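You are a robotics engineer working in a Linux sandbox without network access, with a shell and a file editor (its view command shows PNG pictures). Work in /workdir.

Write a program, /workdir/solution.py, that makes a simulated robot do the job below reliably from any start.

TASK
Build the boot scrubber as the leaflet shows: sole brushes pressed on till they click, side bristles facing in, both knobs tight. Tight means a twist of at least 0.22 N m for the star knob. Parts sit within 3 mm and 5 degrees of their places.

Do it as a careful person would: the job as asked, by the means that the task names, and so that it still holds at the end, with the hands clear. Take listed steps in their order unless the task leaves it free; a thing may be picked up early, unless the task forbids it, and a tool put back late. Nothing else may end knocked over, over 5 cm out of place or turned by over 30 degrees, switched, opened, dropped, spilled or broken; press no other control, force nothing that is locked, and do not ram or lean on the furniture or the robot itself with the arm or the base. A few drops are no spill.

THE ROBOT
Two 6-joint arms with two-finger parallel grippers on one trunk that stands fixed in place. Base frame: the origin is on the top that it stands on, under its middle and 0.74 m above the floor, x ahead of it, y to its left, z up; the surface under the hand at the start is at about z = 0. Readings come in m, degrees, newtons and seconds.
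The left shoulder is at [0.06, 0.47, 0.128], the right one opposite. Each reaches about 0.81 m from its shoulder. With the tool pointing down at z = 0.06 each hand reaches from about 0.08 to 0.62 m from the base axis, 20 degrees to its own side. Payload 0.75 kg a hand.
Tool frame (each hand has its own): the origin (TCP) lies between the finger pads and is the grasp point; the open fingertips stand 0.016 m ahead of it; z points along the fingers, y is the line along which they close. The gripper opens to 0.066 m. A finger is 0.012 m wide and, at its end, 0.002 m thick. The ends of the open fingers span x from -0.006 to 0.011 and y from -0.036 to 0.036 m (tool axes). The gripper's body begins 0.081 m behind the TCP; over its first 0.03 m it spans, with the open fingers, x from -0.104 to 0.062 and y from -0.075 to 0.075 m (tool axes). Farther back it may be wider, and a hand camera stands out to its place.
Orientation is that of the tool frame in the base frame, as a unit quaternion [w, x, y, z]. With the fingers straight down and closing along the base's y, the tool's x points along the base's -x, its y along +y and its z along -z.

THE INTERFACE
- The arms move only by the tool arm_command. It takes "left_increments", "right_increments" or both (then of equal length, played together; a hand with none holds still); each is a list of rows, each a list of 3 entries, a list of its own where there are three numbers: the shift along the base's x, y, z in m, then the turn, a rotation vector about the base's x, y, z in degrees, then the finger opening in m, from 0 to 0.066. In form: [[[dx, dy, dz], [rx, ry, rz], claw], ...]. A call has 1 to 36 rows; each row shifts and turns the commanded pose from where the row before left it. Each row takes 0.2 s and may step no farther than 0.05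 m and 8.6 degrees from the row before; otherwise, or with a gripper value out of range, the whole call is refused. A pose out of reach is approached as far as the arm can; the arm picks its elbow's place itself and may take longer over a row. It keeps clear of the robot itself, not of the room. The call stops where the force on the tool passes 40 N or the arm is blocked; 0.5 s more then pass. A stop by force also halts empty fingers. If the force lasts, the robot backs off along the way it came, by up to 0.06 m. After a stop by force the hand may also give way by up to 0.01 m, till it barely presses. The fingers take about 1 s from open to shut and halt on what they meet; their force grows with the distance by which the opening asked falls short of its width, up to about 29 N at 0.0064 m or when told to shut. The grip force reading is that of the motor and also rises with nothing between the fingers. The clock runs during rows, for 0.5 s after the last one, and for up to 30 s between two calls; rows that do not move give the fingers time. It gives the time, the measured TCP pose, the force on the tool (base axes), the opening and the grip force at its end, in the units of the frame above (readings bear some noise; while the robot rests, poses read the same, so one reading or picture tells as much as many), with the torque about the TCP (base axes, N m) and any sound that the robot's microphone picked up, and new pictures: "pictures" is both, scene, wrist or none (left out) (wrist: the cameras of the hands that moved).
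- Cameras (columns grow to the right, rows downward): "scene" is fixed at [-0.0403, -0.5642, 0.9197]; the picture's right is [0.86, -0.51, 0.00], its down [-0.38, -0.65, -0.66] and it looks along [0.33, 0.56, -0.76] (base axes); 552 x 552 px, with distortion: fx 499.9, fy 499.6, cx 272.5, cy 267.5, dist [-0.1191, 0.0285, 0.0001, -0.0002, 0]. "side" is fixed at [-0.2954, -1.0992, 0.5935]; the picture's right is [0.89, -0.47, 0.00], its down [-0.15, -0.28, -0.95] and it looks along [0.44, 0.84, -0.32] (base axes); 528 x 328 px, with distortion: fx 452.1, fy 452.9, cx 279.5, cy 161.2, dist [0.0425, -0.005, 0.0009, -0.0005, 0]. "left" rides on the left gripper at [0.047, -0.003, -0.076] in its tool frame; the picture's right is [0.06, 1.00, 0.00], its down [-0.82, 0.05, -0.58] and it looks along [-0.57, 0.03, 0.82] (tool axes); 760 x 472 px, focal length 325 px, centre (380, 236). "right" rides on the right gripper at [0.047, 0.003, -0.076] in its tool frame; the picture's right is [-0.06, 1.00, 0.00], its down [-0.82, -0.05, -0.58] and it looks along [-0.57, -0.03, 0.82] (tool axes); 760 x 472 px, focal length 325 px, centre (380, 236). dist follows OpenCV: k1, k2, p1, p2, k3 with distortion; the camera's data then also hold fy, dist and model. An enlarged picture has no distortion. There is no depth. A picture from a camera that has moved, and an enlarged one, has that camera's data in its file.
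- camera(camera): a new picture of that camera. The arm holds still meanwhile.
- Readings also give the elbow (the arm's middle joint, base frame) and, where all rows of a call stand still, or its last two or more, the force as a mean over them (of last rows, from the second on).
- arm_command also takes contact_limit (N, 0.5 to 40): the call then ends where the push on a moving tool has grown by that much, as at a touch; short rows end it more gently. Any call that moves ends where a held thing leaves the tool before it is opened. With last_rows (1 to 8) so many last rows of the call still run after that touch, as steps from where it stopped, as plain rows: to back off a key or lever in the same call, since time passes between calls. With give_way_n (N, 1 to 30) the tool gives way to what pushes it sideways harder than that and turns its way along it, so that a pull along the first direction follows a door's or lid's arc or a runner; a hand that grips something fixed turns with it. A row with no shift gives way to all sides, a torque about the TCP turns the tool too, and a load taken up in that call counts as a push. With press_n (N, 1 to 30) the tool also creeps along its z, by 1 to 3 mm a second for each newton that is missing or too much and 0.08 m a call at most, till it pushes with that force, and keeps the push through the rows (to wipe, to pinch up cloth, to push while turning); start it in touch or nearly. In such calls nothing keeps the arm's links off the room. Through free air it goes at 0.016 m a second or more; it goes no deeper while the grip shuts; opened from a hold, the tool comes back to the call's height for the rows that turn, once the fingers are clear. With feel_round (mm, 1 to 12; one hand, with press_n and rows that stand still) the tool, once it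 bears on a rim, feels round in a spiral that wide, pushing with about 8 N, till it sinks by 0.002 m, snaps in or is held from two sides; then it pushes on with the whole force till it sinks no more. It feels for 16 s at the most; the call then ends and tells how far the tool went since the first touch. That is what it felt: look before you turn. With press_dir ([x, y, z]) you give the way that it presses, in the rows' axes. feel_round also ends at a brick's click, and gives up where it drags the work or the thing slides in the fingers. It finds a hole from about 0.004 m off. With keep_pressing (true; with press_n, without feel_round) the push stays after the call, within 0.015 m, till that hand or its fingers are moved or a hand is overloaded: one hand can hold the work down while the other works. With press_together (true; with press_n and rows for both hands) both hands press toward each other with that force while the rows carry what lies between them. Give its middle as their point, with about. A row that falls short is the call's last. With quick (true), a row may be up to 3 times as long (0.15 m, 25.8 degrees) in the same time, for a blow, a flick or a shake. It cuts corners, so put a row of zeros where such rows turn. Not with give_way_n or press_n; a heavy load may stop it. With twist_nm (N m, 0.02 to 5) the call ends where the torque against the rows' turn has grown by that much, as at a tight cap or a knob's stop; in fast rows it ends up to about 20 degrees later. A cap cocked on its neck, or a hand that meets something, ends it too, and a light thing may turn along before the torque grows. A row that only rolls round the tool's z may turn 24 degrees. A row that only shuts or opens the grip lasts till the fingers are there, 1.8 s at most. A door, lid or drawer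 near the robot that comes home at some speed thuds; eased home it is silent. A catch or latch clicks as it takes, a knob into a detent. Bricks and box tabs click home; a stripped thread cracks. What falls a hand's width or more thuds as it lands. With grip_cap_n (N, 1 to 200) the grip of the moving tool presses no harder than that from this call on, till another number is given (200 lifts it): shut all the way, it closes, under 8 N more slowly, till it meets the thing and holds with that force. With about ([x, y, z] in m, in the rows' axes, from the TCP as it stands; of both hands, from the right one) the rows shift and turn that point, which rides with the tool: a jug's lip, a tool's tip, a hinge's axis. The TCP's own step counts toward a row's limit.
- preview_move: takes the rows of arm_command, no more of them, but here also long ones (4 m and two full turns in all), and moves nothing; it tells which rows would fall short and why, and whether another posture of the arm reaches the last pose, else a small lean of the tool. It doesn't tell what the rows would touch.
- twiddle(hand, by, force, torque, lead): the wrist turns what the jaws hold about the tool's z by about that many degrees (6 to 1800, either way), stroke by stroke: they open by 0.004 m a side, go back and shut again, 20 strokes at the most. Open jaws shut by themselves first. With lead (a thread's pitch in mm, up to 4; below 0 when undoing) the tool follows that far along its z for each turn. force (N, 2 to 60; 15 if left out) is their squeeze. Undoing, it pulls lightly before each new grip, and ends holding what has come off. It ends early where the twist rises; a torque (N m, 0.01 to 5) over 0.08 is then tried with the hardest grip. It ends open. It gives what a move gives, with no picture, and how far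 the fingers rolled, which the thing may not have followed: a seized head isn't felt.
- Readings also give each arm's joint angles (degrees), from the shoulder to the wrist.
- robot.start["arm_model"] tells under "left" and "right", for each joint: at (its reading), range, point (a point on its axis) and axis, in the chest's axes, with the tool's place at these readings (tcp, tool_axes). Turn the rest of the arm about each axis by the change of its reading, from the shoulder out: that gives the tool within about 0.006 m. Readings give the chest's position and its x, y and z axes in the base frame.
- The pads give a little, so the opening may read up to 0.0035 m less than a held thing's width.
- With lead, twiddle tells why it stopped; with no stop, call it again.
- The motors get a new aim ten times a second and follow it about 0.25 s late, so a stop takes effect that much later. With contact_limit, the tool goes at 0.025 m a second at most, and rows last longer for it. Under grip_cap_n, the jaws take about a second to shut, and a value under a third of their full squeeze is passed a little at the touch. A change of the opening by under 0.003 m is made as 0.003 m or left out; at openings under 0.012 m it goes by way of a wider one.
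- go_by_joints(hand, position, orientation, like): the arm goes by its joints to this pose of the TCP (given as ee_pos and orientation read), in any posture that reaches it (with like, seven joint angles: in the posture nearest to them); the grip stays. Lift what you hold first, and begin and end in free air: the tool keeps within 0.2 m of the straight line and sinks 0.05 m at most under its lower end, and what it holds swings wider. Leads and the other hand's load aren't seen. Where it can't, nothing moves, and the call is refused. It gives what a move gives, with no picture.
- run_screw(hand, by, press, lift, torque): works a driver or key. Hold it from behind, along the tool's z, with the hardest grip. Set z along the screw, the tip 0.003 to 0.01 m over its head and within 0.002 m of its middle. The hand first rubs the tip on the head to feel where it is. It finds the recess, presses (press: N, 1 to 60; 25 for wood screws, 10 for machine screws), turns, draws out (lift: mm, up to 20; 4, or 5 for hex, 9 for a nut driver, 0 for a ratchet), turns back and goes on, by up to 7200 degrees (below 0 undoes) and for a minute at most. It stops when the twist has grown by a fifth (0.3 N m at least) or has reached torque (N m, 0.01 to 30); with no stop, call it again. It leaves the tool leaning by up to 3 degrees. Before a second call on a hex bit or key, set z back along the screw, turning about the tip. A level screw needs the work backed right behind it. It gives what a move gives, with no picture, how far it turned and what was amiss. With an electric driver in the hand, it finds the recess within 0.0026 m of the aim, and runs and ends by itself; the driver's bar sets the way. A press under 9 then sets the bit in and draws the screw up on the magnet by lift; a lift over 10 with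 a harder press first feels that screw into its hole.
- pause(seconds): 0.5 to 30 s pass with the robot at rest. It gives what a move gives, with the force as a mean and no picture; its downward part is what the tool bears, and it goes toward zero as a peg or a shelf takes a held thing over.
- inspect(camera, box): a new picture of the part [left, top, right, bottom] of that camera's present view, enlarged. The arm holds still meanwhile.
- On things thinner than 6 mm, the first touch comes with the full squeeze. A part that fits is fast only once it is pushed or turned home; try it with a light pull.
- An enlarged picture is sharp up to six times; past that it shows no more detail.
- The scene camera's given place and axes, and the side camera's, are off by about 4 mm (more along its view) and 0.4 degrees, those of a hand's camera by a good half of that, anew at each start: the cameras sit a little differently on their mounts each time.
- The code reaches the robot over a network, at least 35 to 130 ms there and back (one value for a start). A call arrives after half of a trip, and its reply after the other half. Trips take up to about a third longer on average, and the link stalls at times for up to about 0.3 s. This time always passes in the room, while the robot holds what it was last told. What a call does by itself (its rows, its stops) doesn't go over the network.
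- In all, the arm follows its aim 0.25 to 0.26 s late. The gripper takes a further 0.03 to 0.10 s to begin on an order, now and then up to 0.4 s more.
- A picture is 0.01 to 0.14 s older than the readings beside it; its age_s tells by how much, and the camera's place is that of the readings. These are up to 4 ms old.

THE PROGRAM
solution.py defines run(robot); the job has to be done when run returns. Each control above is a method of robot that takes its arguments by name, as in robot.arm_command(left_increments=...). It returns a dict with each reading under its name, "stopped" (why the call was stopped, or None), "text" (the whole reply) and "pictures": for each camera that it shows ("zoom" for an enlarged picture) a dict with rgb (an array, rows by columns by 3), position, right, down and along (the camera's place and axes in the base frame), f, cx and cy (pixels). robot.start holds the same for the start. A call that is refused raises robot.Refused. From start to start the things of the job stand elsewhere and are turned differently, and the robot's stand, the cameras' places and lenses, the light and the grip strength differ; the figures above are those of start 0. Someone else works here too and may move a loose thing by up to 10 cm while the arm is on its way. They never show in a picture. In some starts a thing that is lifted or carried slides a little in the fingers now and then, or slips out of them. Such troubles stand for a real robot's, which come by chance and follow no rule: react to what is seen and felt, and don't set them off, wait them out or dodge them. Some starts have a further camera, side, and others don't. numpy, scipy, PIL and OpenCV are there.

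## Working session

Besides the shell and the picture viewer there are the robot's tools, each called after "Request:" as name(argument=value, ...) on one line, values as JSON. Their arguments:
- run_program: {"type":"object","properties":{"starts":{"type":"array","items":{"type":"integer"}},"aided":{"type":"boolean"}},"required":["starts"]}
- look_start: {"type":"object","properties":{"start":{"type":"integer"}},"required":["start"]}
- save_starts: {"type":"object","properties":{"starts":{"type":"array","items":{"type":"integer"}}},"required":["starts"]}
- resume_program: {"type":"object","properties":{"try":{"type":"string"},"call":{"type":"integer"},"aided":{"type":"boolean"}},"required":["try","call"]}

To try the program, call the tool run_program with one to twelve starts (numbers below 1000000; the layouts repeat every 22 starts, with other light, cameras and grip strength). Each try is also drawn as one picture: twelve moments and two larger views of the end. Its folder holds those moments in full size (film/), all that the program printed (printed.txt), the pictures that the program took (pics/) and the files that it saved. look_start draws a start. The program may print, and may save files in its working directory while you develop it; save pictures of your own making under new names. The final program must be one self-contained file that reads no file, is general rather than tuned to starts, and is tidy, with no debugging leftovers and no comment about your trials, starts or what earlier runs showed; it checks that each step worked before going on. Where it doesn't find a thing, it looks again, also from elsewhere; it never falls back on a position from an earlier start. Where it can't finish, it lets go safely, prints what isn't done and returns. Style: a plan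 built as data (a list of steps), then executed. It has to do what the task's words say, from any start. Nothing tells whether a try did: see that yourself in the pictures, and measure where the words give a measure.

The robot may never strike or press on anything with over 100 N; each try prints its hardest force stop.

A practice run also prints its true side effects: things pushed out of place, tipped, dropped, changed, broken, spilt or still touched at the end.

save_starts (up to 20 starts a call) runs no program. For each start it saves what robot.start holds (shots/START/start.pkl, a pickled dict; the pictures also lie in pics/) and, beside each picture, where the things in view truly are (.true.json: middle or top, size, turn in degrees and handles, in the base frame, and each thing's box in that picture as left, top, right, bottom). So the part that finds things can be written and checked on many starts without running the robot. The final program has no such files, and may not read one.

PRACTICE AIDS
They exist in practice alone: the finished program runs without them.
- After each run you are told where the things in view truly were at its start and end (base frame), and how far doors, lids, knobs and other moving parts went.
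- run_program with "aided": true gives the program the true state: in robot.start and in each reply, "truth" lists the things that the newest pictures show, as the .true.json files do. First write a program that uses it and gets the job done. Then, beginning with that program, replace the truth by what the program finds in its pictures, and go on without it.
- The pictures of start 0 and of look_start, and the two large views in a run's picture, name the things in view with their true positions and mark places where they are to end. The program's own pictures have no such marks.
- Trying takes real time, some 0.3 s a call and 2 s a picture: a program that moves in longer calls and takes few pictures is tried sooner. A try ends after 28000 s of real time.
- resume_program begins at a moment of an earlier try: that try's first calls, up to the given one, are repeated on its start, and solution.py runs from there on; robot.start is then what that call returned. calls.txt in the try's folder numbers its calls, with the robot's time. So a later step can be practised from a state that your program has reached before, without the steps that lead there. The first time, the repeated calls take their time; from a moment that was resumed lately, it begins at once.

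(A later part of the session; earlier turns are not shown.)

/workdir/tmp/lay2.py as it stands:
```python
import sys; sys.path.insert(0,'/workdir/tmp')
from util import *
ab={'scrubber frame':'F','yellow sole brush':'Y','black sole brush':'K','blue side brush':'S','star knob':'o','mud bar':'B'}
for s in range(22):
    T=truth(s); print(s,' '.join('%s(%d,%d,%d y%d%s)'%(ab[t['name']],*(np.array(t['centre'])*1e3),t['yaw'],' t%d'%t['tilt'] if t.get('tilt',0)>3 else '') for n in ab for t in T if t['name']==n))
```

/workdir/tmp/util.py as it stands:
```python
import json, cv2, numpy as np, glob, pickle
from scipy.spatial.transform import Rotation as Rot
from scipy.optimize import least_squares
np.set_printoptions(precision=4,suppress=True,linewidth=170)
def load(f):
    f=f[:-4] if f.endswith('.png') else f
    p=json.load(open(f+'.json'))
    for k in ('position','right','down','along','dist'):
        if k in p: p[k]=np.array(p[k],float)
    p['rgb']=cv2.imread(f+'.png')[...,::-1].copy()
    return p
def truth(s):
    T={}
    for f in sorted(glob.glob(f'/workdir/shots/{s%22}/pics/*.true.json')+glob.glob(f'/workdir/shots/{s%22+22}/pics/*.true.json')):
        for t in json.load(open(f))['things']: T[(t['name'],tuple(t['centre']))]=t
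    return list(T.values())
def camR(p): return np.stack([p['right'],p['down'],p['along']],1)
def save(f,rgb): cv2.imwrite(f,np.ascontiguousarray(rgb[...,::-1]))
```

```bash
cd /workdir; cat src/b_vision.py; cat tmp/lib.py tmp/ed.py tmp/t23.py tmp/t37.py; cat tmp/brief.sh tmp/show.sh
```

```text
# ---------------------------------------------------------------- shapes

GREEN, WOOD, YELLOW, BLUE, BLACK, STEEL, SHINE, HOLE, GLOSS = range(9)
NOTHING = -1
FUZZY = 0.5 * MM


class Solid:
    """A convex prism or stump between two level outlines, given in mm; ragged is how far its edges stray."""

    def __init__(self, foot, top, zs, paint, smooth=False, ragged=0.2):
        n = len(foot)
        foot, top = (np.c_[outline, np.full(n, z)] * MM for outline, z in zip((foot, top), zs))
        sides = unit(np.cross(np.roll(foot, -1, 0) - foot, top - foot))
        self.normals = np.vstack([sides, -Z, Z])
        self.levels = np.r_[(sides * foot).sum(1), -foot[0, 2], top[0, 2]]
        self.corners, self.paint, self.ragged = np.vstack([foot, top]), paint, ragged * MM
        self.edges, self.quads = [], []
        for i in range(1, n - 1, 2):
            fan = [0, i, i + 1, (i + 2) % n]
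            self.quads += [(foot[fan], -Z), (top[fan], Z)]
        for i in range(n):
            j = (i + 1) % n
            self.quads.append((np.array([foot[i], foot[j], top[j], top[i]]), sides[i]))
            self.edges += [(foot[i], foot[j], i, n, True), (top[i], top[j], i, n + 1, True),
                           (foot[j], top[j], i, j, not smooth)]

    def gap(self, points):
        """About how far each point lies outside; below zero inside."""
        return (points @ self.normals.T - self.levels).max(-1)

    def entry(self, eye, rays):
        """How far along each ray the solid is entered, infinite where it is missed."""
        rate = rays @ self.normals.T
        reach = (self.levels - self.normals @ eye) / np.where(np.abs(rate) < 1e-12, 1e-12, rate)
        near, far = np.where(rate < 0, reach, -np.inf).max(1), np.where(rate >= 0, reach, np.inf).min(1)
        return np.where((near < far) & (near > 0), near, np.inf)


def oblong(xs, ys):
    (x0, x1), (y0, y1) = sorted(xs), sorted(ys)
    return [(x0, y0), (x1, y0), (x1, y1), (x0, y1)]


def block(xs, ys, zs, paint=NOTHING, top=None, **more):
    return Solid(oblong(xs, ys), oblong(*(top or (xs, ys))), zs, paint, **more)


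def rod(x, y, radius, zs, paint=NOTHING, taper=1.0, sides=12, **more):
    angles = np.arange(sides) * 2 * np.pi / sides
    ring = np.c_[np.cos(angles), np.sin(angles)] * radius * 2 / (1 + np.cos(np.pi / sides))
    return Solid(ring + (x, y), ring * taper + (x, y), zs, paint, smooth=True, **more)


class Shape:
    """Solids that make up one thing."""

    def __init__(self, solids, spacing=3.0):
        self.solids, self.spacing = solids, spacing * MM
        self.corners = np.vstack([s.corners for s in solids])
        self.box = self.corners.min(0), self.corners.max(0)
        self.middle, self.radius = (self.box[0] + self.box[1]) / 2, np.linalg.norm(self.box[1] - self.box[0]) / 2 + MM

    def paint_at(self, points):
        paint = np.full(len(points), NOTHING)
        for solid in self.solids:
            paint[solid.gap(points) <= 0] = solid.paint
        return paint

    def outline(self):
        """Points along the outer edges, each with its step, its two faces' normals, sharpness, paint and raggedness."""
        rows = []
        for solid in self.solids:
            for a, b, left, right, sharp in solid.edges:
                count = max(1, int(np.linalg.norm(b - a) / self.spacing))
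                rows += [np.r_[a + share * (b - a), (b - a) / count, solid.normals[left], solid.normals[right],
                               sharp, solid.paint, solid.ragged] for share in (np.arange(count) + 0.5) / count]
        rows = np.array(rows)
        points, left, right, paint = rows[:, :3], rows[:, 6:9], rows[:, 9:12], rows[:, 13]
        on_left, on_right, beyond = (self.paint_at(points + 0.1 * MM * unit(way))
                                     for way in (left - right, right - left, left + right))
        flush = ((on_left == paint) | (on_right == paint)) & (beyond == NOTHING)
        rows = rows[~flush & ((on_left == NOTHING) | (on_right == NOTHING))]
        return (*np.split(rows[:, :12], 4, axis=1), rows[:, 12] > 0, rows[:, 13].astype(int), rows[:, 14])

    def skin(self):
        """Points spread over the outer faces, each with its outward normal times its area, and its paint."""
        quads = [(quad, normal, np.linalg.norm(np.cross(quad[2] - quad[0], quad[3] - quad[1])) / 2, solid.paint)
                 for solid in self.solids for quad, normal in solid.quads]
        spacing, rows = np.sqrt(sum(quad[2] for quad in quads) / 260), []
        for (a, b, c, d), normal, area, paint in quads:
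            across, up = (max(1, round(np.linalg.norm(v) / spacing)) for v in (b - a, d - a))
            rows += [np.r_[(1 - v) * (a + u * (b - a)) + v * (d + u * (c - d)), normal * area / across / up, paint]
                     for u in (np.arange(across) + 0.5) / across for v in (np.arange(up) + 0.5) / up]
        rows = np.array(rows)
        rows = rows[self.paint_at(rows[:, :3] + 0.3 * MM * unit(rows[:, 3:6])) == NOTHING]
        return rows[:, :3], rows[:, 3:6], rows[:, 6].astype(int)

    def probes(self):
        """Points all over the faces, edges included, to try for collisions."""
        points = []
        for (a, b, c, d), _ in (quad for solid in self.solids for quad in solid.quads):
            u, v = np.meshgrid(*(np.linspace(0, 1, int(np.linalg.norm(side) / (3 * self.spacing)) + 2) for side in (b - a, d - a)))
            u, v = u.reshape(-1, 1), v.reshape(-1, 1)
            points.append((1 - v) * (a + u * (b - a)) + v * (d + u * (c - d)))
        return np.unique(np.vstack(points).round(4), axis=0)

    def gap(self, place, points, far=0.03):
        """About the least distance of these points from the shape at this pose, far at the most."""
        local = carry(inv(place), points)
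        local = local[((local > self.box[0] - far) & (local < self.box[1] + far)).all(1)]
        return min(far, *(solid.gap(local).min() for solid in self.solids)) if len(local) else far


def cast(things, eye, rays):
    """Depth and paint of the first of the (shape, pose) pairs that each ray meets."""
    depth, paint = np.full(len(rays), np.inf), np.full(len(rays), NOTHING)
    for shape, place in things:
        own_eye, own_rays = carry(inv(place), eye), rays @ place[:3, :3]
        near = np.flatnonzero(np.linalg.norm(np.cross(unit(own_rays), shape.middle - own_eye), axis=1) < shape.radius)
        for solid in shape.solids if len(near) else ():
            hit = solid.entry(own_eye, own_rays[near])
            paint[near[hit < depth[near]]] = solid.paint
            depth[near] = np.minimum(depth[near], hit)
    return depth, paint


# ---------------------------------------------------------------- pictures

def ramp(value, low, high):
    return np.clip((value - low) / (high - low), 0, 1)


def table_colour(rgb):
    """The colour of the bare table top: the commonest bright, nearly grey one."""
    pixels = cv2.blur(rgb, (5, 5))[::4, ::4].reshape(-1, 3).astype(np.float32) + 4
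    red, blue = np.log(pixels[:, 0] / pixels[:, 1]), np.log(pixels[:, 2] / pixels[:, 1])
    grey = pixels[(np.abs(red + 0.08) < 0.14) & (np.abs(blue + 0.08) < 0.1) & (pixels[:, 1] > 60)]
    if len(grey) < 100:
        return np.array([140.0, 153.0, 140.0])
    return np.median(grey[grey[:, 1] >= np.percentile(grey[:, 1], 40)], axis=0)


class View:
    """A picture with its camera's pose, and for each pixel how well it suits each paint."""

    def __init__(self, picture, camera, white, slack):
        self.camera, self.rgb, self.slack = camera, picture["rgb"], slack
        self.f, self.centre = picture["f"], np.array([picture["cx"], picture["cy"]]) - 0.5
        self.size = np.array(self.rgb.shape[1::-1])
        self.blind = np.zeros(self.rgb.shape[:2], np.float32)
        light = (self.rgb.astype(np.float32) + 4) / np.float32(white)
        self.tone = cv2.GaussianBlur(light, (0, 0), 0.7)
        red, green, blue = cv2.split(np.log(cv2.GaussianBlur(light, (0, 0), 1.0)))
        a, b = red - green, blue - green
        hue, strength = np.degrees(np.arctan2(-b, a)) % 360, np.hypot(a, b)

        def hued(low, high, least):
            return ramp(hue, low - 4, low + 4) * ramp(hue, high + 4, high - 4) * ramp(strength, least / 2, least * 1.5)

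        black = ramp(green, -0.6, -0.85) * ramp(a - b + 0.42 * (green + 0.85), 0.04, -0.04) * ramp(strength, 0.46, 0.32)
        yellow = hued(70, 98, 0.32) * (1 - black)
        wood = ramp(a - b, 0.08, 0.18) * ramp(a, -0.02, 0.03) * (1 - yellow) * (1 - black)
        steel = ramp(a - b, 0.2, 0.08) * ramp(strength, 0.36, 0.2) * ramp(green, -1.5, -1.0)
        shine = ramp(b - a, 0.02, 0.08) * ramp(strength, 0.3, 0.2) * ramp(green, -0.8, -0.5)
        dent = cv2.morphologyEx(green, cv2.MORPH_BLACKHAT, np.ones((int(0.07 * self.f) | 1,) * 2))
        self.paints = [hued(130, 188, 0.2), wood, yellow, hued(212, 275, 0.36), black, steel, shine,
                       ramp(dent, 0.25, 0.55), np.minimum(steel + wood, 1)]

    def without(self, things, margin=4):
        """The same view, blind where these things are."""
        other, step = copy.copy(self), 4
        columns, rows = (np.arange(step / 2 - 0.5, size, step) for size in self.size)
        rays = self.rays(np.stack(np.meshgrid(columns, rows), -1)).reshape(-1, 3)
        hit = np.isfinite(cast(things, self.camera[:3, 3], rays)[0]).reshape(len(rows), -1)
        hit = cv2.resize(np.float32(hit), tuple(self.size.tolist()), interpolation=cv2.INTER_NEAREST)
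        other.blind = np.maximum(self.blind, cv2.dilate(hit, np.ones((2 * margin + 1,) * 2)))
        return other

    def seen_from(self, camera, slack=None):
        other = copy.copy(self)
        other.camera, other.slack = camera, slack or self.slack
        return other

    def project(self, points, camera=None):
        local = carry(inv(self.camera if camera is None else camera), points)
        return self.f * local[..., :2] / np.maximum(local[..., 2:], 1e-3) + self.centre

    def rays(self, pixels):
        flat = (np.asarray(pixels, float) - self.centre) / self.f
        return np.concatenate([flat, np.ones(flat.shape[:-1] + (1,))], -1) @ self.camera[:3, :3].T

    def on_level(self, pixels, height):
        rays, eye = self.rays(pixels), self.camera[:3, 3]
        return eye + rays * (height - eye[2]) / np.minimum(rays[..., 2:], -1e-3)

    def shows(self, pixels):
        inside = ((pixels > 2) & (pixels < self.size - 3)).all(-1)
        return inside & (pick(self.blind, pixels) < 0.5)


def pick(image, pixels, border=cv2.BORDER_REPLICATE):
    """The image's values at these pixels."""
    flat = np.asarray(pixels, np.float32).reshape(-1, 2)
    padded = np.vstack([flat, np.zeros((-len(flat) % 512 + 512, 2), np.float32)]).reshape(-1, 512, 2)
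    values = cv2.remap(image, padded, None, cv2.INTER_LINEAR, borderMode=border)
    return values.reshape((-1,) + image.shape[2:])[:len(flat)].reshape(pixels.shape[:-1] + image.shape[2:])


# ---------------------------------------------------------------- fitting shapes to pictures

class Edges:
    """The edges of a shape that a view should show, each with the likeliest edges found across it."""

    def __init__(self, view, shape, place, others=(), reach=8):
        self.view, eye = view, view.camera[:3, 3]
        points, steps, left, right, sharp, paint, ragged = shape.outline
        to_eye = carry(inv(place), eye) - points
        sees_left, sees_right = (left * to_eye).sum(1) > 0, (right * to_eye).sum(1) > 0
        depth, pixels = (carry(place, points) - eye) @ view.camera[:3, 2], view.project(carry(place, points))
        along = view.project(carry(place, points + steps)) - pixels
        outward = view.project(carry(place, points + 0.5 * MM * unit(left + right))) - pixels
        normals = unit(along) @ [[0, 1], [-1, 0]]
        normals *= np.sign((outward * normals).sum(1))[:, None]
        index = np.flatnonzero(((sees_left ^ sees_right) | (sees_left & sees_right & sharp)) & (depth > 0.01) &
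                               view.shows(pixels + 3 * normals) & view.shows(pixels - 3 * normals))
        rays = view.rays(np.vstack([pixels[index] + side * normals[index] for side in (0, -1, 1)]))
        sight, seen = (v.reshape(3, -1) for v in cast([(shape, place), *others], eye, rays))
        keep = (sight[0] > depth[index] - 0.5 * MM) & (seen[1] == paint[index])
        keep &= (ragged[index] < FUZZY) | (seen[1] != seen[2])
        self.index, self.inner, self.outer = index[keep], seen[1][keep], seen[2][keep]
        self.points, self.pixels, self.normals = points[self.index], pixels[self.index], normals[self.index]
        self.fuzzy = (ragged[self.index] >= FUZZY) & (self.inner != BLACK)
        self.ragged = (ragged * view.f / depth)[self.index]
        self.share = np.minimum(1.0, np.linalg.norm(along[self.index], axis=1) / 6)
        self.search(reach)

    def search(self, reach, most=3, band=4):
        view, count = self.view, len(self.index)
        self.found, self.score = np.zeros((count, most)), np.zeros((count, most))
        if not count:
            return
        places = np.arange(-reach - band, reach + band + 1)
        lines = self.pixels[:, None] + places[:, None] * self.normals[:, None]
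        side = (self.normals @ [[0, 1], [-1, 0]])[:, None]
        tone = sum(pick(view.tone, lines + k * side) for k in (-2, -1, 0, 1, 2)) / 5
        suits = np.zeros(lines.shape[:2])
        for paint in np.unique(self.inner):
            own = self.inner == paint
            suits[own] = sum(pick(view.paints[paint], lines[own] + k * side[own]) for k in (-3, 0, 3)) / 3
        fading = np.maximum(-np.gradient(cv2.GaussianBlur(suits, (7, 1), 1.5), axis=1), 0)
        slope = np.where(self.fuzzy[:, None], fading, np.linalg.norm(np.gradient(tone, axis=1), axis=2))
        contrast = slope / np.where(self.fuzzy[:, None], 1.0, tone.mean(2) + 0.25)
        total, k = np.cumsum(suits, axis=1), np.arange(band + 1, len(places) - band)
        inside, outside = (total[:, k - 2] - total[:, k - band - 1]) / (band - 1), (total[:, k + band] - total[:, k + 1]) / (band - 1)
        alike = (self.inner == self.outer)[:, None]
        gate = np.where(alike, 0.5 * np.minimum(inside, outside), np.maximum(inside - outside, 0.25 * inside))
        peak = (slope[:, k] >= slope[:, k - 1]) & (slope[:, k] > slope[:, k + 1])
        score = peak * gate * ramp(contrast[:, k], 0.015, 0.09) * view.shows(lines[:, k])
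        bend = slope[:, k - 1] - 2 * slope[:, k] + slope[:, k + 1]
        exact = places[k] + (slope[:, k - 1] - slope[:, k + 1]) / (2 * np.minimum(bend, -1e-9)) * peak
        best = np.argsort(-score, axis=1)[:, :most]
        self.found, self.score = np.take_along_axis(exact, best, 1), np.take_along_axis(score, best, 1)

    def moved(self, place, camera=None):
        """How far each edge point has moved across its edge, in pixels, with the thing and camera at these poses."""
        return ((self.view.project(carry(place, self.points), camera) - self.pixels) * self.normals).sum(1)

    def slopes(self, place, camera):
        """How those distances grow with small steps of the thing (six columns) and of the camera (six more)."""
        points = carry(place, self.points)
        local = carry(inv(camera), points)
        flat = (self.normals * local[:, :2]).sum(1) / local[:, 2]
        way = (np.c_[self.normals, -flat] * self.view.f / local[:, 2:]) @ camera[:3, :3].T
        return np.c_[way, np.cross(points - place[:3, 3], way), -way, -np.cross(points - camera[:3, 3], way)]

    def pull(self, moved, blur):
        """Each point's distance from the edge that it probably belongs to, its weight, and how well it matches."""
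        spread = np.hypot(blur, self.ragged)[:, None]
        gap = self.found - moved[:, None]
        like = self.score * np.exp(-0.5 * (gap / spread) ** 2)
        match = like.sum(1)
        return (like * gap).sum(1) / (match + 1e-9), self.share * match / (match + 0.1) / spread[:, 0] ** 2, match


class Fit:
    """The pose of a shape that best suits some views, each of whose cameras may be off by its slack.

    doubt: how far the guess may be off, in mm and degrees, along the given axes; reaches: how far to look for edges, in mm.
    """

    def __init__(self, shape, guess, views, doubt, others=(), reaches=(10, 5, 2.5, 1.2), axes=np.eye(4)):
        self.place, self.cameras = guess, [v.camera for v in views]
        firmness = np.diag(np.concatenate([spread(*doubt)] + [spread(*v.slack) for v in views]) ** -2)
        both = np.kron(np.eye(2), axes[:3, :3])
        firmness[:6, :6] = both @ firmness[:6, :6] @ both.T
        for reach in reaches:
            spans = [int(np.clip(reach * MM * v.f / np.linalg.norm(c[:3, 3] - guess[:3, 3]), 3, 40))
                     for v, c in zip(views, self.cameras)]
            self.edges = [Edges(v.seen_from(c), shape, self.place, others, span) for v, c, span in zip(views, self.cameras, spans)]
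            for blur in np.geomspace(0.5, 0.125, 5):
                away = np.concatenate([offset(self.place, guess)] + [offset(c, v.camera) for c, v in zip(self.cameras, views)])
                normal, drive, matches = firmness.copy(), -firmness @ away, []
                for k, (edges, camera) in enumerate(zip(self.edges, self.cameras)):
                    gap, weight, match = edges.pull(edges.moved(self.place, camera), max(blur * spans[k], 0.6))
                    weight = weight * np.where((edges.inner == edges.outer) & (reach > 6), 0.1, 1.0)
                    slopes, own = edges.slopes(self.place, camera), np.r_[0:6, 6 * k + 6:6 * k + 12]
                    normal[np.ix_(own, own)] += slopes.T @ (weight[:, None] * slopes)
                    drive[own] += slopes.T @ (weight * gap)
                    matches.append(ramp(match, 0.03, 0.4))
                step = np.linalg.solve(normal, drive).reshape(-1, 6)
                self.place = nudged(self.place, step[0])
                self.cameras = [nudged(c, s) for c, s in zip(self.cameras, step[1:])]
        self.covariance = np.linalg.inv(normal)[:6, :6]
        shares = [e.share * (e.inner != e.outer) for e in self.edges]
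        self.qualities = [share @ match / (share.sum() + 5) for share, match in zip(shares, matches)]
        self.quality = np.concatenate(shares) @ np.concatenate(matches) / (np.concatenate(shares).sum() + 5)


def spread(mm, degrees):
    """Six standard deviations from one or three in mm and one or three in degrees."""
    return np.r_[np.broadcast_to(mm, 3) * MM, np.radians(np.broadcast_to(degrees, 3))]


def cover(shape, poses, spots, views, halo=None):
    """For each pose shifted by each spot, the area that the views show in the shape's own paints, less that in others.

    With a halo (a distance), a paint counts for less where there is more of it around.
    """
    scores, (points, areas, paints) = np.zeros((len(poses), len(spots))), shape.skin
    for view in views:
        to_eye = view.camera[:3, 3] - spots - poses[0][:3, 3]
        local_spots, proofs = np.float32(carry(inv(view.camera), spots)), {}
        for paint in set(paints):
            most = {WOOD: 1 if halo else 0.1, STEEL: 0.1, GLOSS: 0, HOLE: 0, SHINE: 3}.get(paint, 1)
            proof = np.minimum((4 if paint == SHINE else 2) * view.paints[paint] - 1, most)
            if halo and most > 0.1:
                width = int(2 * halo * view.f / np.linalg.norm(to_eye, axis=1).mean()) * 2 + 1
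                proof -= 0.9 * cv2.blur(view.paints[paint] * (1 - view.blind), (width, width)) * view.paints[paint]
            proofs[paint] = proof * (1 - view.blind)
        for k, place in enumerate(poses):
            facing = unit(to_eye) @ (areas @ place[:3, :3].T).T
            for paint, proof in proofs.items():
                own = (paints == paint) & (facing.max(0) > 0)
                local = local_spots[:, None] + np.float32(carry(place, points[own]) @ view.camera[:3, :3])
                pixels = view.f * local[..., :2] / np.maximum(local[..., 2:], 1e-3) + np.float32(view.centre)
                scores[k] += (pick(proof, pixels, cv2.BORDER_CONSTANT) * np.maximum(facing[:, own], 0)).sum(1)
    return scores


def grid(xs, ys, step):
    x, y = np.meshgrid(*(np.arange(low, high + step / 2, step) for low, high in (xs, ys)))
    return np.c_[x.ravel(), y.ravel(), np.zeros(x.size)]


def sharpen(shape, place, views, step, halo=None):
    """The pose nearby, on the same level, that covers the shape's paints best."""
    for size, degrees in ((step / 2, 4.0), (step / 5, 1.5)):
        poses = [nudged(place, np.radians([0, 0, 0, 0, 0, k * degrees])) for k in range(-2, 3)]
        spots = grid((-2 * size, 2 * size), (-2 * size, 2 * size), size)
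        scores = cover(shape, poses, spots, views, halo) * (1 - 0.002 * np.linalg.norm(spots, axis=1) / size)
        k, i = np.unravel_index(scores.argmax(), scores.shape)
        place = pose(spots[i]) @ poses[k]
    return place


def agreement(shape, place, views, paint, others=()):
    """Of the shape's area in this paint: the share that the views bear out, and the share that they can see."""
    points, areas, paints = shape.skin
    points, areas = carry(place, points[paints == paint]), areas[paints == paint] @ place[:3, :3].T
    right = seen = whole = 0.0
    for view in views:
        eye, pixels = view.camera[:3, 3], view.project(points)
        facing = np.maximum((areas * unit(eye - points)).sum(1), 0) * (cast([(shape, place)], eye, points - eye)[0] > 0.995)
        shown = facing * view.shows(pixels) * (cast(others, eye, points - eye)[0] > 1)
        right, seen, whole = right + shown @ pick(view.paints[paint], pixels), seen + shown.sum(), max(whole, facing.sum())
    return right / (seen + 1e-9), seen / (whole + 1e-9)
import sys,glob; sys.path.insert(0,'/workdir/tmp')
from util import *
for _f in sorted(glob.glob('/workdir/src/*.py')): exec(compile(open(_f).read(),_f,'exec'))
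def campose(p):
    return pose(p['position'],Rotation.from_matrix(camR(p)).as_matrix())
def draw(view,things,edges=None,scale=1,img=None,col=(255,0,255)):
    im=cv2.resize(view.rgb,None,fx=scale,fy=scale,interpolation=cv2.INTER_CUBIC) if img is None else img
    for i,(sh,pl) in enumerate(things):
        e=Edges(view,sh,pl,[t for j,t in enumerate(things) if j!=i],reach=3)
        m=e.pull(np.zeros(len(e.index)),1.0)[2]
        for p,mm in zip(e.pixels,m): cv2.circle(im,tuple((((p+.5)*scale-.5)*16).astype(int).tolist()),14,col if mm>.1 else (255,255,0),-1,cv2.LINE_AA,4)
    return im
def tile(ims,cols):
    h=max(i.shape[0] for i in ims); w=max(i.shape[1] for i in ims); rows=(len(ims)+cols-1)//cols
    M=np.zeros((rows*h,cols*w,3),np.uint8)
    for k,i in enumerate(ims): M[(k//cols)*h:(k//cols)*h+i.shape[0],(k%cols)*w:(k%cols)*w+i.shape[1]]=i
    return M
def fitcam(v,things,reaches=(40,20,10,5,4)):
    for reach in reaches:
        es=[Edges(v,sh,pl,[t for j,t in enumerate(things) if j!=i],reach=reach) for i,(sh,pl) in enumerate(things)]
        cam=v.camera
        for blur in np.geomspace(reach/2,max(reach/8,0.6),6):
            mv=lambda c: np.concatenate([e.moved(pl,c) for e,(sh,pl) in zip(es,things)])
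            m=mv(cam); J=np.stack([(mv(nudged(cam,1e-5*d))-m)/1e-5 for d in np.eye(6)],1)
            pl_=[e.pull(e.moved(pl,cam),blur) for e,(sh,pl) in zip(es,things)]
            g=np.concatenate([p[0] for p in pl_]); w=np.concatenate([p[1] for p in pl_])
            if reach>10: w=w*np.concatenate([e.inner!=e.outer for e in es])
            H=J.T@(w[:,None]*J)+np.diag([1/.01**2]*3+[1/.05**2]*3)
            cam=nudged(cam,np.linalg.solve(H,J.T@(w*g)))
        v.camera=cam
    return np.mean(np.concatenate([p[2] for p in pl_])>.1),np.linalg.inv(H)
PAL=np.array([[0,200,0],[200,130,70],[255,255,0],[0,60,255],[255,0,255],[60,90,90]],np.float32)
def paintpic(v): return np.clip(sum(p[...,None]*c for p,c in zip(v.paints,PAL)),0,255).astype(np.uint8)
def views9(s):
    D=pickle.load(open(f'/workdir/tmp/v9_{s}.pkl','rb')); V=[]
    for d in D['views']:
        v=View(d,d['camera'],table_colour(d['rgb']) if 0 else D['white']['scene'] if d['slack'][0]==.3 else D['white']['left'] if d['camera'][1,3]>-0.0 else D['white']['right'],d['slack']); v.blind=d['blind']; V.append(v)
    D['V']=V
    return D
def crop(v,centre,rad,things=(),size=380,wire=False):
    c=v.project(np.array(centre)); r=rad*v.f/np.linalg.norm(v.camera[:3,3]-centre); k=size/(2*r)
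    M=np.array([[k,0,size/2-k*c[0]],[0,k,size/2-k*c[1]]]); im=cv2.warpAffine(v.rgb,M,(size,size),flags=cv2.INTER_CUBIC)
    im=np.clip(255*(im/255.)**.7,0,255).astype(np.uint8)
    for i,(sh,pl) in enumerate(things):
        e=Edges(v,sh,pl,[t for j,t in enumerate(things) if j!=i],reach=3)
        m=e.pull(np.zeros(len(e.index)),1.0)[2]
        for p,mm in zip(e.pixels,m): cv2.circle(im,tuple(((p*k+M[:,2])*16).astype(int).tolist()),14,(255,0,255) if mm>.1 else (255,255,0),-1,cv2.LINE_AA,4)
    return im
def true_bench(cls,s,flip=1):
    class R: start=pickle.load(open(f'/workdir/shots/{s}/start.pkl','rb'))
    b=cls(R)
    for t in truth(s):
        n,c,yaw,tilt=t['name'],np.array(t['centre']),t['yaw'],t.get('tilt',0)
        th={'scrubber frame':[b.frame],'sole brush board':[b.board]}.get(n) or [p for p in b.parts if p.kind.name in n and p.place is None]
        if not th: continue
        th=th[0]; k=th.kind; R_=turn(Z,yaw)
        if k is FRAME: R_=turn(Z,yaw)
        if 'sole brush' in k.name and tilt>45: R_=R_@turn(Y,92*flip)
        if k is KNOB: R_=R_@turn(X,tilt)
        th.place=pose(c)@R_@pose(-k.shape.middle)
        if k is FRAME: th.place[2,3]=0
        if k is BAR: b.holder.place=th.place@at(z=-8)
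    if b.board.place is None:
        u=[p for p in b.parts if 'sole' in p.kind.name and p.place is not None and p.place[2,2]>.9]
        b.board.place=at(335,352)@turn(Z,-90)
    for a in b.arms.values():
        a.q=a.reach(PARKED[a.side]); a.reading=a.linkage.tool(a.q)
    return b
V='/workdir/src/b_vision.py'; P='/workdir/src/c_parts.py'; K='/workdir/src/d_kin.py'; A='/workdir/src/e_arm.py'; B='/workdir/src/f_bench.py'; W='/workdir/src/g_work.py'; J='/workdir/src/h_job.py'
def sub(f,a,b):
    s=open(f).read(); assert s.count(a)==1,(f,a,s.count(a)); open(f,'w').write(s.replace(a,b))
def span(f,a,b,new):
    """replace from the start of a up to the start of b"""
    s=open(f).read(); assert s.count(a)==1,(f,a,s.count(a)); i=s.index(a); j=s.index(b,i+1) if b else len(s); open(f,'w').write(s[:i]+new+s[j:])
import sys,time,io; sys.path.insert(0,'/workdir/tmp')
from dev import *
import dev; dev.LOG=io.StringIO()
S=[at(0,18,7),at(50,18,7),at(-50,18,7),at(0,-88,7),at(100,18,83)@turn(Z,180),at(-100,18,83),at(100,18,108),at(-100,18,108)]
for s in map(int,sys.argv[1:]):
    b=true_bench(Handler,s,1 if s%2 else -1); out=[]
    order=[0,3,4,7,1,2,5,6]; seats=list(S)
    if np.linalg.norm((b.frame.place@S[4])[:3,3]-b.right.linkage.shoulder)<np.linalg.norm((b.frame.place@S[5])[:3,3]-b.right.linkage.shoulder): seats[4],seats[5]=S[5],S[4]
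    for i,seat,rise in zip(order,seats,(.063,.063,.063,.048,.076,.076,.026,.026)):
        t=b.parts[i]; o=t.kind.name[:2]+':'
        if t.place is None: out.append(o+'?'); continue
        goals=[(b.frame.place@seat@tw,0) for tw in t.kind.twins]; t0=time.time()
        for k in range(4):
            m=b.plan(t,t.place,t.kind.fitting,goals,rise)
            if m: o+=m.arm.side[0].upper(); break
            m=b.plan_stage(t,goals,rise)
            if not m: o+='FAIL'; break
            t.place=t.kind.settled(m.target); o+='%s(%.0f,%.0f,%.0f)'%(m.arm.side[0],*t.middle[:2]*100,carry(t.place,t.kind.shape.corners)[:,2].min()*1e3)
        if time.time()-t0>3: o+='[%.0fs]'%(time.time()-t0)
        t.seat=seat; t.place=b.frame.place@seat; out.append(o)
    print(s,' '.join(out),flush=True)
import sys; sys.path.insert(0,'/workdir/tmp')
from dev import *
class R: start={}
def worst(b,arm,q,opening,load):
    body=arm.body(q,opening); but=()
    if load: body.append((load[0].kind.shape,body[3][1]@load[1])); but=(load[0],)
    other=b.right if arm is b.left else b.left
    obs=list(zip(['leaf','wall','table'],ROOM))+[(t.kind.name,(t.kind.shape,t.place)) for t in b.standing(but)]+[('other%d'%i,x) for i,x in enumerate(other.body())]
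    out=[(round(sh.gap(pl,carry(p,s.probes))*1e3),i,n) for i,(s,p) in enumerate(body) if i for n,(sh,pl) in obs]
    out+=[(round(sh.gap(pl,carry(p,s.probes))*1e3),i,'self%d'%j) for i,(s,p) in enumerate(body) if i>2 for j,(sh,pl) in enumerate(body[:2])]
    return min(out)
if __name__=='__main__':
    b,m=restore(Fitter,R,'020_start13',127); arm=b.left; mv=b.last_move
    q=arm.reach(raised(b.frame.place@m['seat'],.063)@inv(arm.load[1])); q=arm.reach(raised(mv.target,.063)@inv(arm.load[1])); print(arm.joints,q)
    if q is not None:
        t0=time.time(); b.clearance(arm,q,.03,load=arm.load); print(time.time()-t0); print([worst(b,arm,p,.031,arm.load) for p in [arm.joints]+arm.sweep(arm.joints,q)[::3]])
    print(arm.linkage.joints(raised(mv.target,.063)@inv(arm.load[1])))
    b,m=restore(Fitter,R,'020_start13',min(int(f[-7:-4]) for f in glob.glob('runs/020_start13/k*.pkl') if int(f[-7:-4])>320)); 
    L=read_log('runs/020_start13'); arm=b.right; arm.absorb(L[324][2]); q=arm.reach(PARKED['right']); print(arm.joints,q)
    print([worst(b,arm,p,.066,None) for p in [arm.joints]+arm.sweep(arm.joints,q)[::2]])
#!/bin/bash
# brief.sh dir pattern
grep -E "$2" /workdir/runs/$1/dbg.txt | grep -v cand | sed 's/stopped in row [0-9]* (\(left\|right\) hand): //g; s/; the commanded pose is now the measured one//g' | cut -c1-${3:-150}
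#!/bin/bash
# show.sh dir lo hi [exclude] [width]
awk -F: -v a=$2 -v b=$3 '$1+0>=a && $1+0<=b' /workdir/runs/$1/dbg.txt | grep -vE "cand|${4:-zzzz}" | sed 's/stopped in row [0-9]* (\(left\|right\) hand): //g; s/; the commanded pose is now the measured one//g' | cut -c1-${5:-170}
```

View /workdir/start0/pics/000_scene.png

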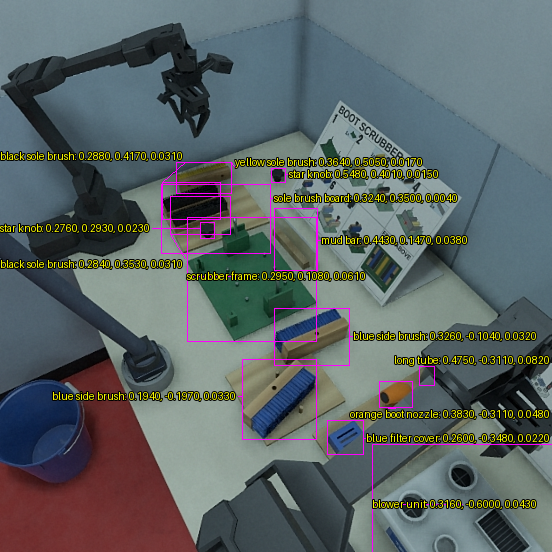

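```bash
cd /workdir; python tmp/lay2.py | cut -c1-200; ls runs | tail -8; nproc; tmp/show.sh 021_start0 290 400 zzz 150 | head -40
```

```text
0 F(295,108,61 y-92) Y(364,505,17 y84 t92) K(284,353,31 y-94) K(288,417,31 y-94) S(326,-104,32 y-91 t5) S(194,-197,33 y106) o(276,293,23 y-114) o(548,401,15 y140) B(443,147,38 y-89)
1 F(310,108,61 y-86) Y(288,285,31 y-90) K(234,342,25 y-85 t92) K(290,430,25 y-103 t92) S(307,-105,33 y-88) S(213,-187,32 y91 t6) o(613,391,15 y-70) o(265,513,15 y86) B(477,151,38 y-85)
2 F(318,105,61 y-92) Y(250,276,31 y-90) K(524,440,17 y87 t92) K(231,363,25 y122 t92) S(186,-106,33 y-83) S(197,-193,33 y-83) o(299,507,15 y-51) o(410,301,23 y-153) B(469,143,38 y-88)
3 F(279,106,61 y-88) Y(317,287,31 y-92) K(326,371,25 y-113 t92) K(361,497,21 y89 t92) S(338,-109,33 y-78) S(356,-195,33 y-78) o(506,386,16 y-92 t65) o(474,335,23 y-16) B(466,134,38 y-74)
4 F(271,124,61 y-90) Y(290,291,31 y-90) K(241,366,25 y-91 t92) K(288,501,21 y108 t92) S(316,-100,33 y-83) S(326,-187,33 y-83) o(546,396,15 y73) o(450,496,15 y-155) B(441,79,38 y-83)
5 F(280,112,61 y-89) Y(290,291,31 y-90) K(290,355,31 y-90) K(276,447,24 y103 t86) S(266,-102,33 y-100) S(251,-189,33 y-100) o(404,413,23 y113) o(499,492,15 y-62) B(478,145,38 y-93)
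6 F(254,112,61 y-19) Y(246,300,31 y-93) K(249,364,31 y-93) K(294,479,22 y87 t93) S(421,-107,32 y86 t6) S(307,-187,33 y-99) o(560,380,15 y-39) o(462,216,15 y74) B(483,63,38 y-93)
7 F(216,93,61 y180) Y(492,344,17 y177 t92) K(472,492,17 y105 t92) K(244,386,25 y73 t92) S(292,-100,33 y58) S(232,-186,33 y-111) o(360,347,23 y-72) o(293,285,23 y-149) B(433,9,38 y-79)
8 F(302,108,61 y-89) Y(471,411,21 y0 t102) K(332,299,25 y104 t92) K(289,487,21 y118 t89) S(407,-126,33 y-91) S(309,-216,32 y87 t6) o(412,525,15 y75) o(477,170,15 y-102) B(477,44,38 y-105)
9 F(213,99,61 y-9) Y(290,291,31 y-90) K(290,355,31 y-90) K(338,478,22 y64 t92) S(368,-80,33 y-98) S(219,-198,33 y64) o(183,489,15 y16) o(494,307,15 y131) B(452,75,38 y-60)
10 F(276,116,61 y-93) Y(290,291,31 y-90) K(290,355,31 y-90) K(314,480,22 y62 t89) S(447,-144,25 y-25) S(172,-158,32 y122 t6) o(502,379,15 y-153 t180) o(421,512,15 y67) B(481,74,38 y-88)
11 F(278,113,61 y-96) Y(300,336,25 y-86 t92) K(256,450,25 y152 t92) K(487,483,24 y50 t97) S(399,-145,30 y102 t4) S(171,-175,33 y85) o(447,250,15 y-168) o(456,404,23 y-173) B(443,99,38 y-98)
12 F(213,124,61 y4) Y(181,287,25 y-88 t92) K(362,503,17 y84 t92) K(297,351,25 y-172 t92) S(296,-94,33 y-87) S(300,-182,33 y-87) o(417,210,15 y-43) o(512,359,15 y170) B(417,74,38 y-88)
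13 F(241,103,61 y-178) Y(272,264,31 y-89) K(351,328,25 y81 t92) K(280,487,17 y-63 t92) S(345,-88,33 y-88) S(319,-196,33 y-90) o(512,342,15 y9) o(397,406,23 y-7) B(441,121,38 y-87)
14 F(324,114,61 y-90) Y(295,312,31 y-78) K(351,389,25 y96 t92) K(298,484,23 y94 t97) S(157,-129,33 y56) S(346,-205,32 y116 t6) o(483,422,15 y-1) o(471,337,15 y-58) B(473,95,38 y-87)
15 F(269,97,61 y0) Y(513,424,17 y-31 t92) K(288,494,17 y-113 t92) K(255,389,31 y-87) S(394,-90,33 y-89) S(395,-178,33 y-89) o(199,322,23 y-144) o(490,284,15 y-69) B(451,108,38 y-78)
16 F(273,129,61 y-178) Y(287,358,25 y-34 t92) K(520,489,17 y-87 t92) K(441,375,25 y-90 t92) S(332,-69,33 y-91) S(141,-93,32 y77 t6) o(427,309,23 y-113) o(493,311,15 y169) B(472,53,38 y-71)
17 F(271,109,61 y90) Y(308,511,17 y101 t92) K(326,334,25 y113 t92) K(295,410,31 y-85) S(459,-119,25 y159) S(257,-203,33 y-77) o(501,429,15 y92 t180) o(493,287,15 y88) B(448,128,38 y-90)
18 F(231,118,61 y-3) Y(260,276,31 y-88) K(179,328,25 y-91 t92) K(390,336,25 y-171 t92) S(184,-65,33 y90) S(467,-216,25 y90) o(201,492,15 y-60) o(437,491,15 y-124) B(424,12,38 y-105)
19 F(260,136,61 y-178) Y(518,495,17 y96 t92) K(290,355,31 y-90) K(269,446,23 y91 t109) S(408,-143,25 y-19) S(204,-173,33 y-59) o(468,255,15 y77) o(538,343,15 y-55) B(448,97,38 y-75)
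20 F(292,118,61 y-90) Y(268,291,31 y-86) K(263,355,31 y-86) K(278,485,21 y94 t93) S(295,-146,33 y154) S(126,-196,32 y-74 t6) o(471,465,15 y-83 t180) o(465,213,15 y-1) B(453,68,38 y-100)
21 F(246,139,61 y-175) Y(442,487,22 y108 t92) K(290,355,31 y-90) K(302,517,17 y106 t92) S(280,-76,33 y-76) S(302,-162,33 y-76) o(523,440,15 y54) o(488,289,15 y-147) B(444,106,38 y-92)
018_start14
019_start0
019_start13
019_start5
020_start0
020_start13
020_start5
021_start0
2
291:709 lower 3 [0.07 -0.05 7.09 -0.30 0.10 -0.03] [-1.60 2.20 16.0] 0.0345
291:709 low -110.3 -110.3 [0.07 -0.05 7.09 -0.30 0.10] [-1.60 2.20 16.0] M [0.35 0.36 0.03] 0.0345 () 
292:711 stroke -165.0 -165.0 [0.29 0.89 6.87 -0.97 -0.44] [-2.50 3.50 14.1] M [0.38 -0.08 0.03] 0.0345 () 
296:728 stroke -164.9 -164.5 [3.42 -0.99 -1.13 -0.63 -0.37] [6.00 -4.90 1.20] M [0.41 -0.19 0.04] 0.0345 () 
301:745 stroke -164.1 -164.2 [1.80 0.25 9.69 -1.20 1.33] [1.50 -2.20 1.00] M [0.45 -0.12 0.01] 0.0345 () 
305:759 stroke -164.5 -164.3 [1.61 0.25 10.6 -1.31 1.31] [0.30 -0.80 2.30] M [0.45 -0.16 0.04] 0.0345 () 
310:776 stroke -164.6 -164.4 [2.33 -0.62 -5.95 -1.01 2.83] [4.60 -2.00 7.70] M [-0.01 0.02 0.05] 0.0342 () 
314:793 stroke -164.8 -164.8 [3.22 -0.74 -10.7 -0.69 3.02] [6.30 -4.80 0.60] M [0.56 -0.37 0.00] 0.0326 () 
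318:809 stroke -164.7 -164.6 [3.02 -0.54 -9.05 -0.78 2.88] [5.50 -5.50 -0.80] M [0.55 -0.30 0.05] 0.0337 () 
322:826 stroke -164.8 -164.8 [2.93 -0.44 -7.53 -0.85 2.62] [5.40 -6.20 0.10] M [0.47 -0.24 0.06] 0.0345 () 
326:842 stroke -164.3 -164.2 [3.13 -0.34 -8.04 -0.88 2.74] [4.20 -3.60 1.70] M [0.51 -0.21 -0.01] 0.0345 () 
330:855    ! arm_command the torque grew by the amount asked the torque grew by the amount asked (stopped in row 26 (left hand))
330:855 stroke -113.2 -113.2 [3.28 1.21 -7.42 1.90 2.75] [-1.20 3.70 1.00] M [-0.46 -0.11 -0.16] 0.0345 () the torque grew by the amount asked; the co
331:856 step -113.5 -115.2 [3.18 1.33 -7.43 1.88 2.87] [0.60 -2.30 1.10] M [0.05 -0.06 0.18] 0.0345 () 
332:857 step -115.4 -117.2 [3.28 1.23 -7.42 1.67 2.82] [1.20 -3.60 0.00] M [0.29 0.05 0.25] 0.0345 () 
333:858 step -117.2 -119.2 [3.28 1.13 -7.43 1.67 2.93] [2.10 -1.30 0.30] M [0.23 0.02 0.27] 0.0345 () 
334:860 step -118.7 -121.2 [3.28 1.12 -7.42 1.71 2.81] [1.30 -2.40 1.20] M [0.24 0.09 0.32] 0.0345 () 
335:861 step -120.6 -123.2 [3.37 1.02 -7.41 1.51 2.77] [2.10 -2.80 -3.20] M [0.21 -0.02 0.39] 0.0345 () 
336:862 step -122.6 -125.2 [3.37 1.02 -7.42 1.51 2.88] [1.50 -2.30 -2.90] M [0.16 -0.05 0.42] 0.0345 () 
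337:863 step -124.4 -127.2 [3.37 0.92 -7.42 1.41 2.85] [1.30 -3.70 -2.30] M [0.19 -0.06 0.49] 0.0345 () 
338:864 step -126.3 -129.2 [3.37 0.83 -7.43 1.30 2.94] [1.80 -2.80 -3.50] M [0.20 -0.06 0.52] 0.0345 () 
339:865 step -128.1 -131.2 [3.37 0.72 -7.43 1.20 2.92] [0.70 -2.60 -2.20] M [0.15 -0.09 0.58] 0.0345 () 
340:866 step -130.0 -133.2 [3.37 0.73 -7.44 1.09 3.02] [1.90 -4.00 2.50] M [0.21 0.08 0.61] 0.0345 () 
341:868 step -131.9 -135.2 [3.47 0.74 -7.45 0.98 3.11] [2.90 -4.00 0.40] M [0.28 -0.02 0.62] 0.0347 () 
342:869 step -133.7 -137.2 [3.56 0.63 -7.43 0.90 2.97] [3.00 -4.10 2.40] M [0.22 0.00 0.69] 0.0347 () 
343:870 step -135.8 -139.2 [3.46 0.54 -7.44 0.68 3.05] [1.40 -3.40 -0.20] M [0.32 -0.05 0.73] 0.0347 () 
344:871 step -137.5 -141.2 [3.46 0.55 -7.45 0.67 3.17] [1.10 -3.10 -0.90] M [0.29 -0.12 0.73] 0.0348 () 
346:874 real 187 cpu 0.966
```

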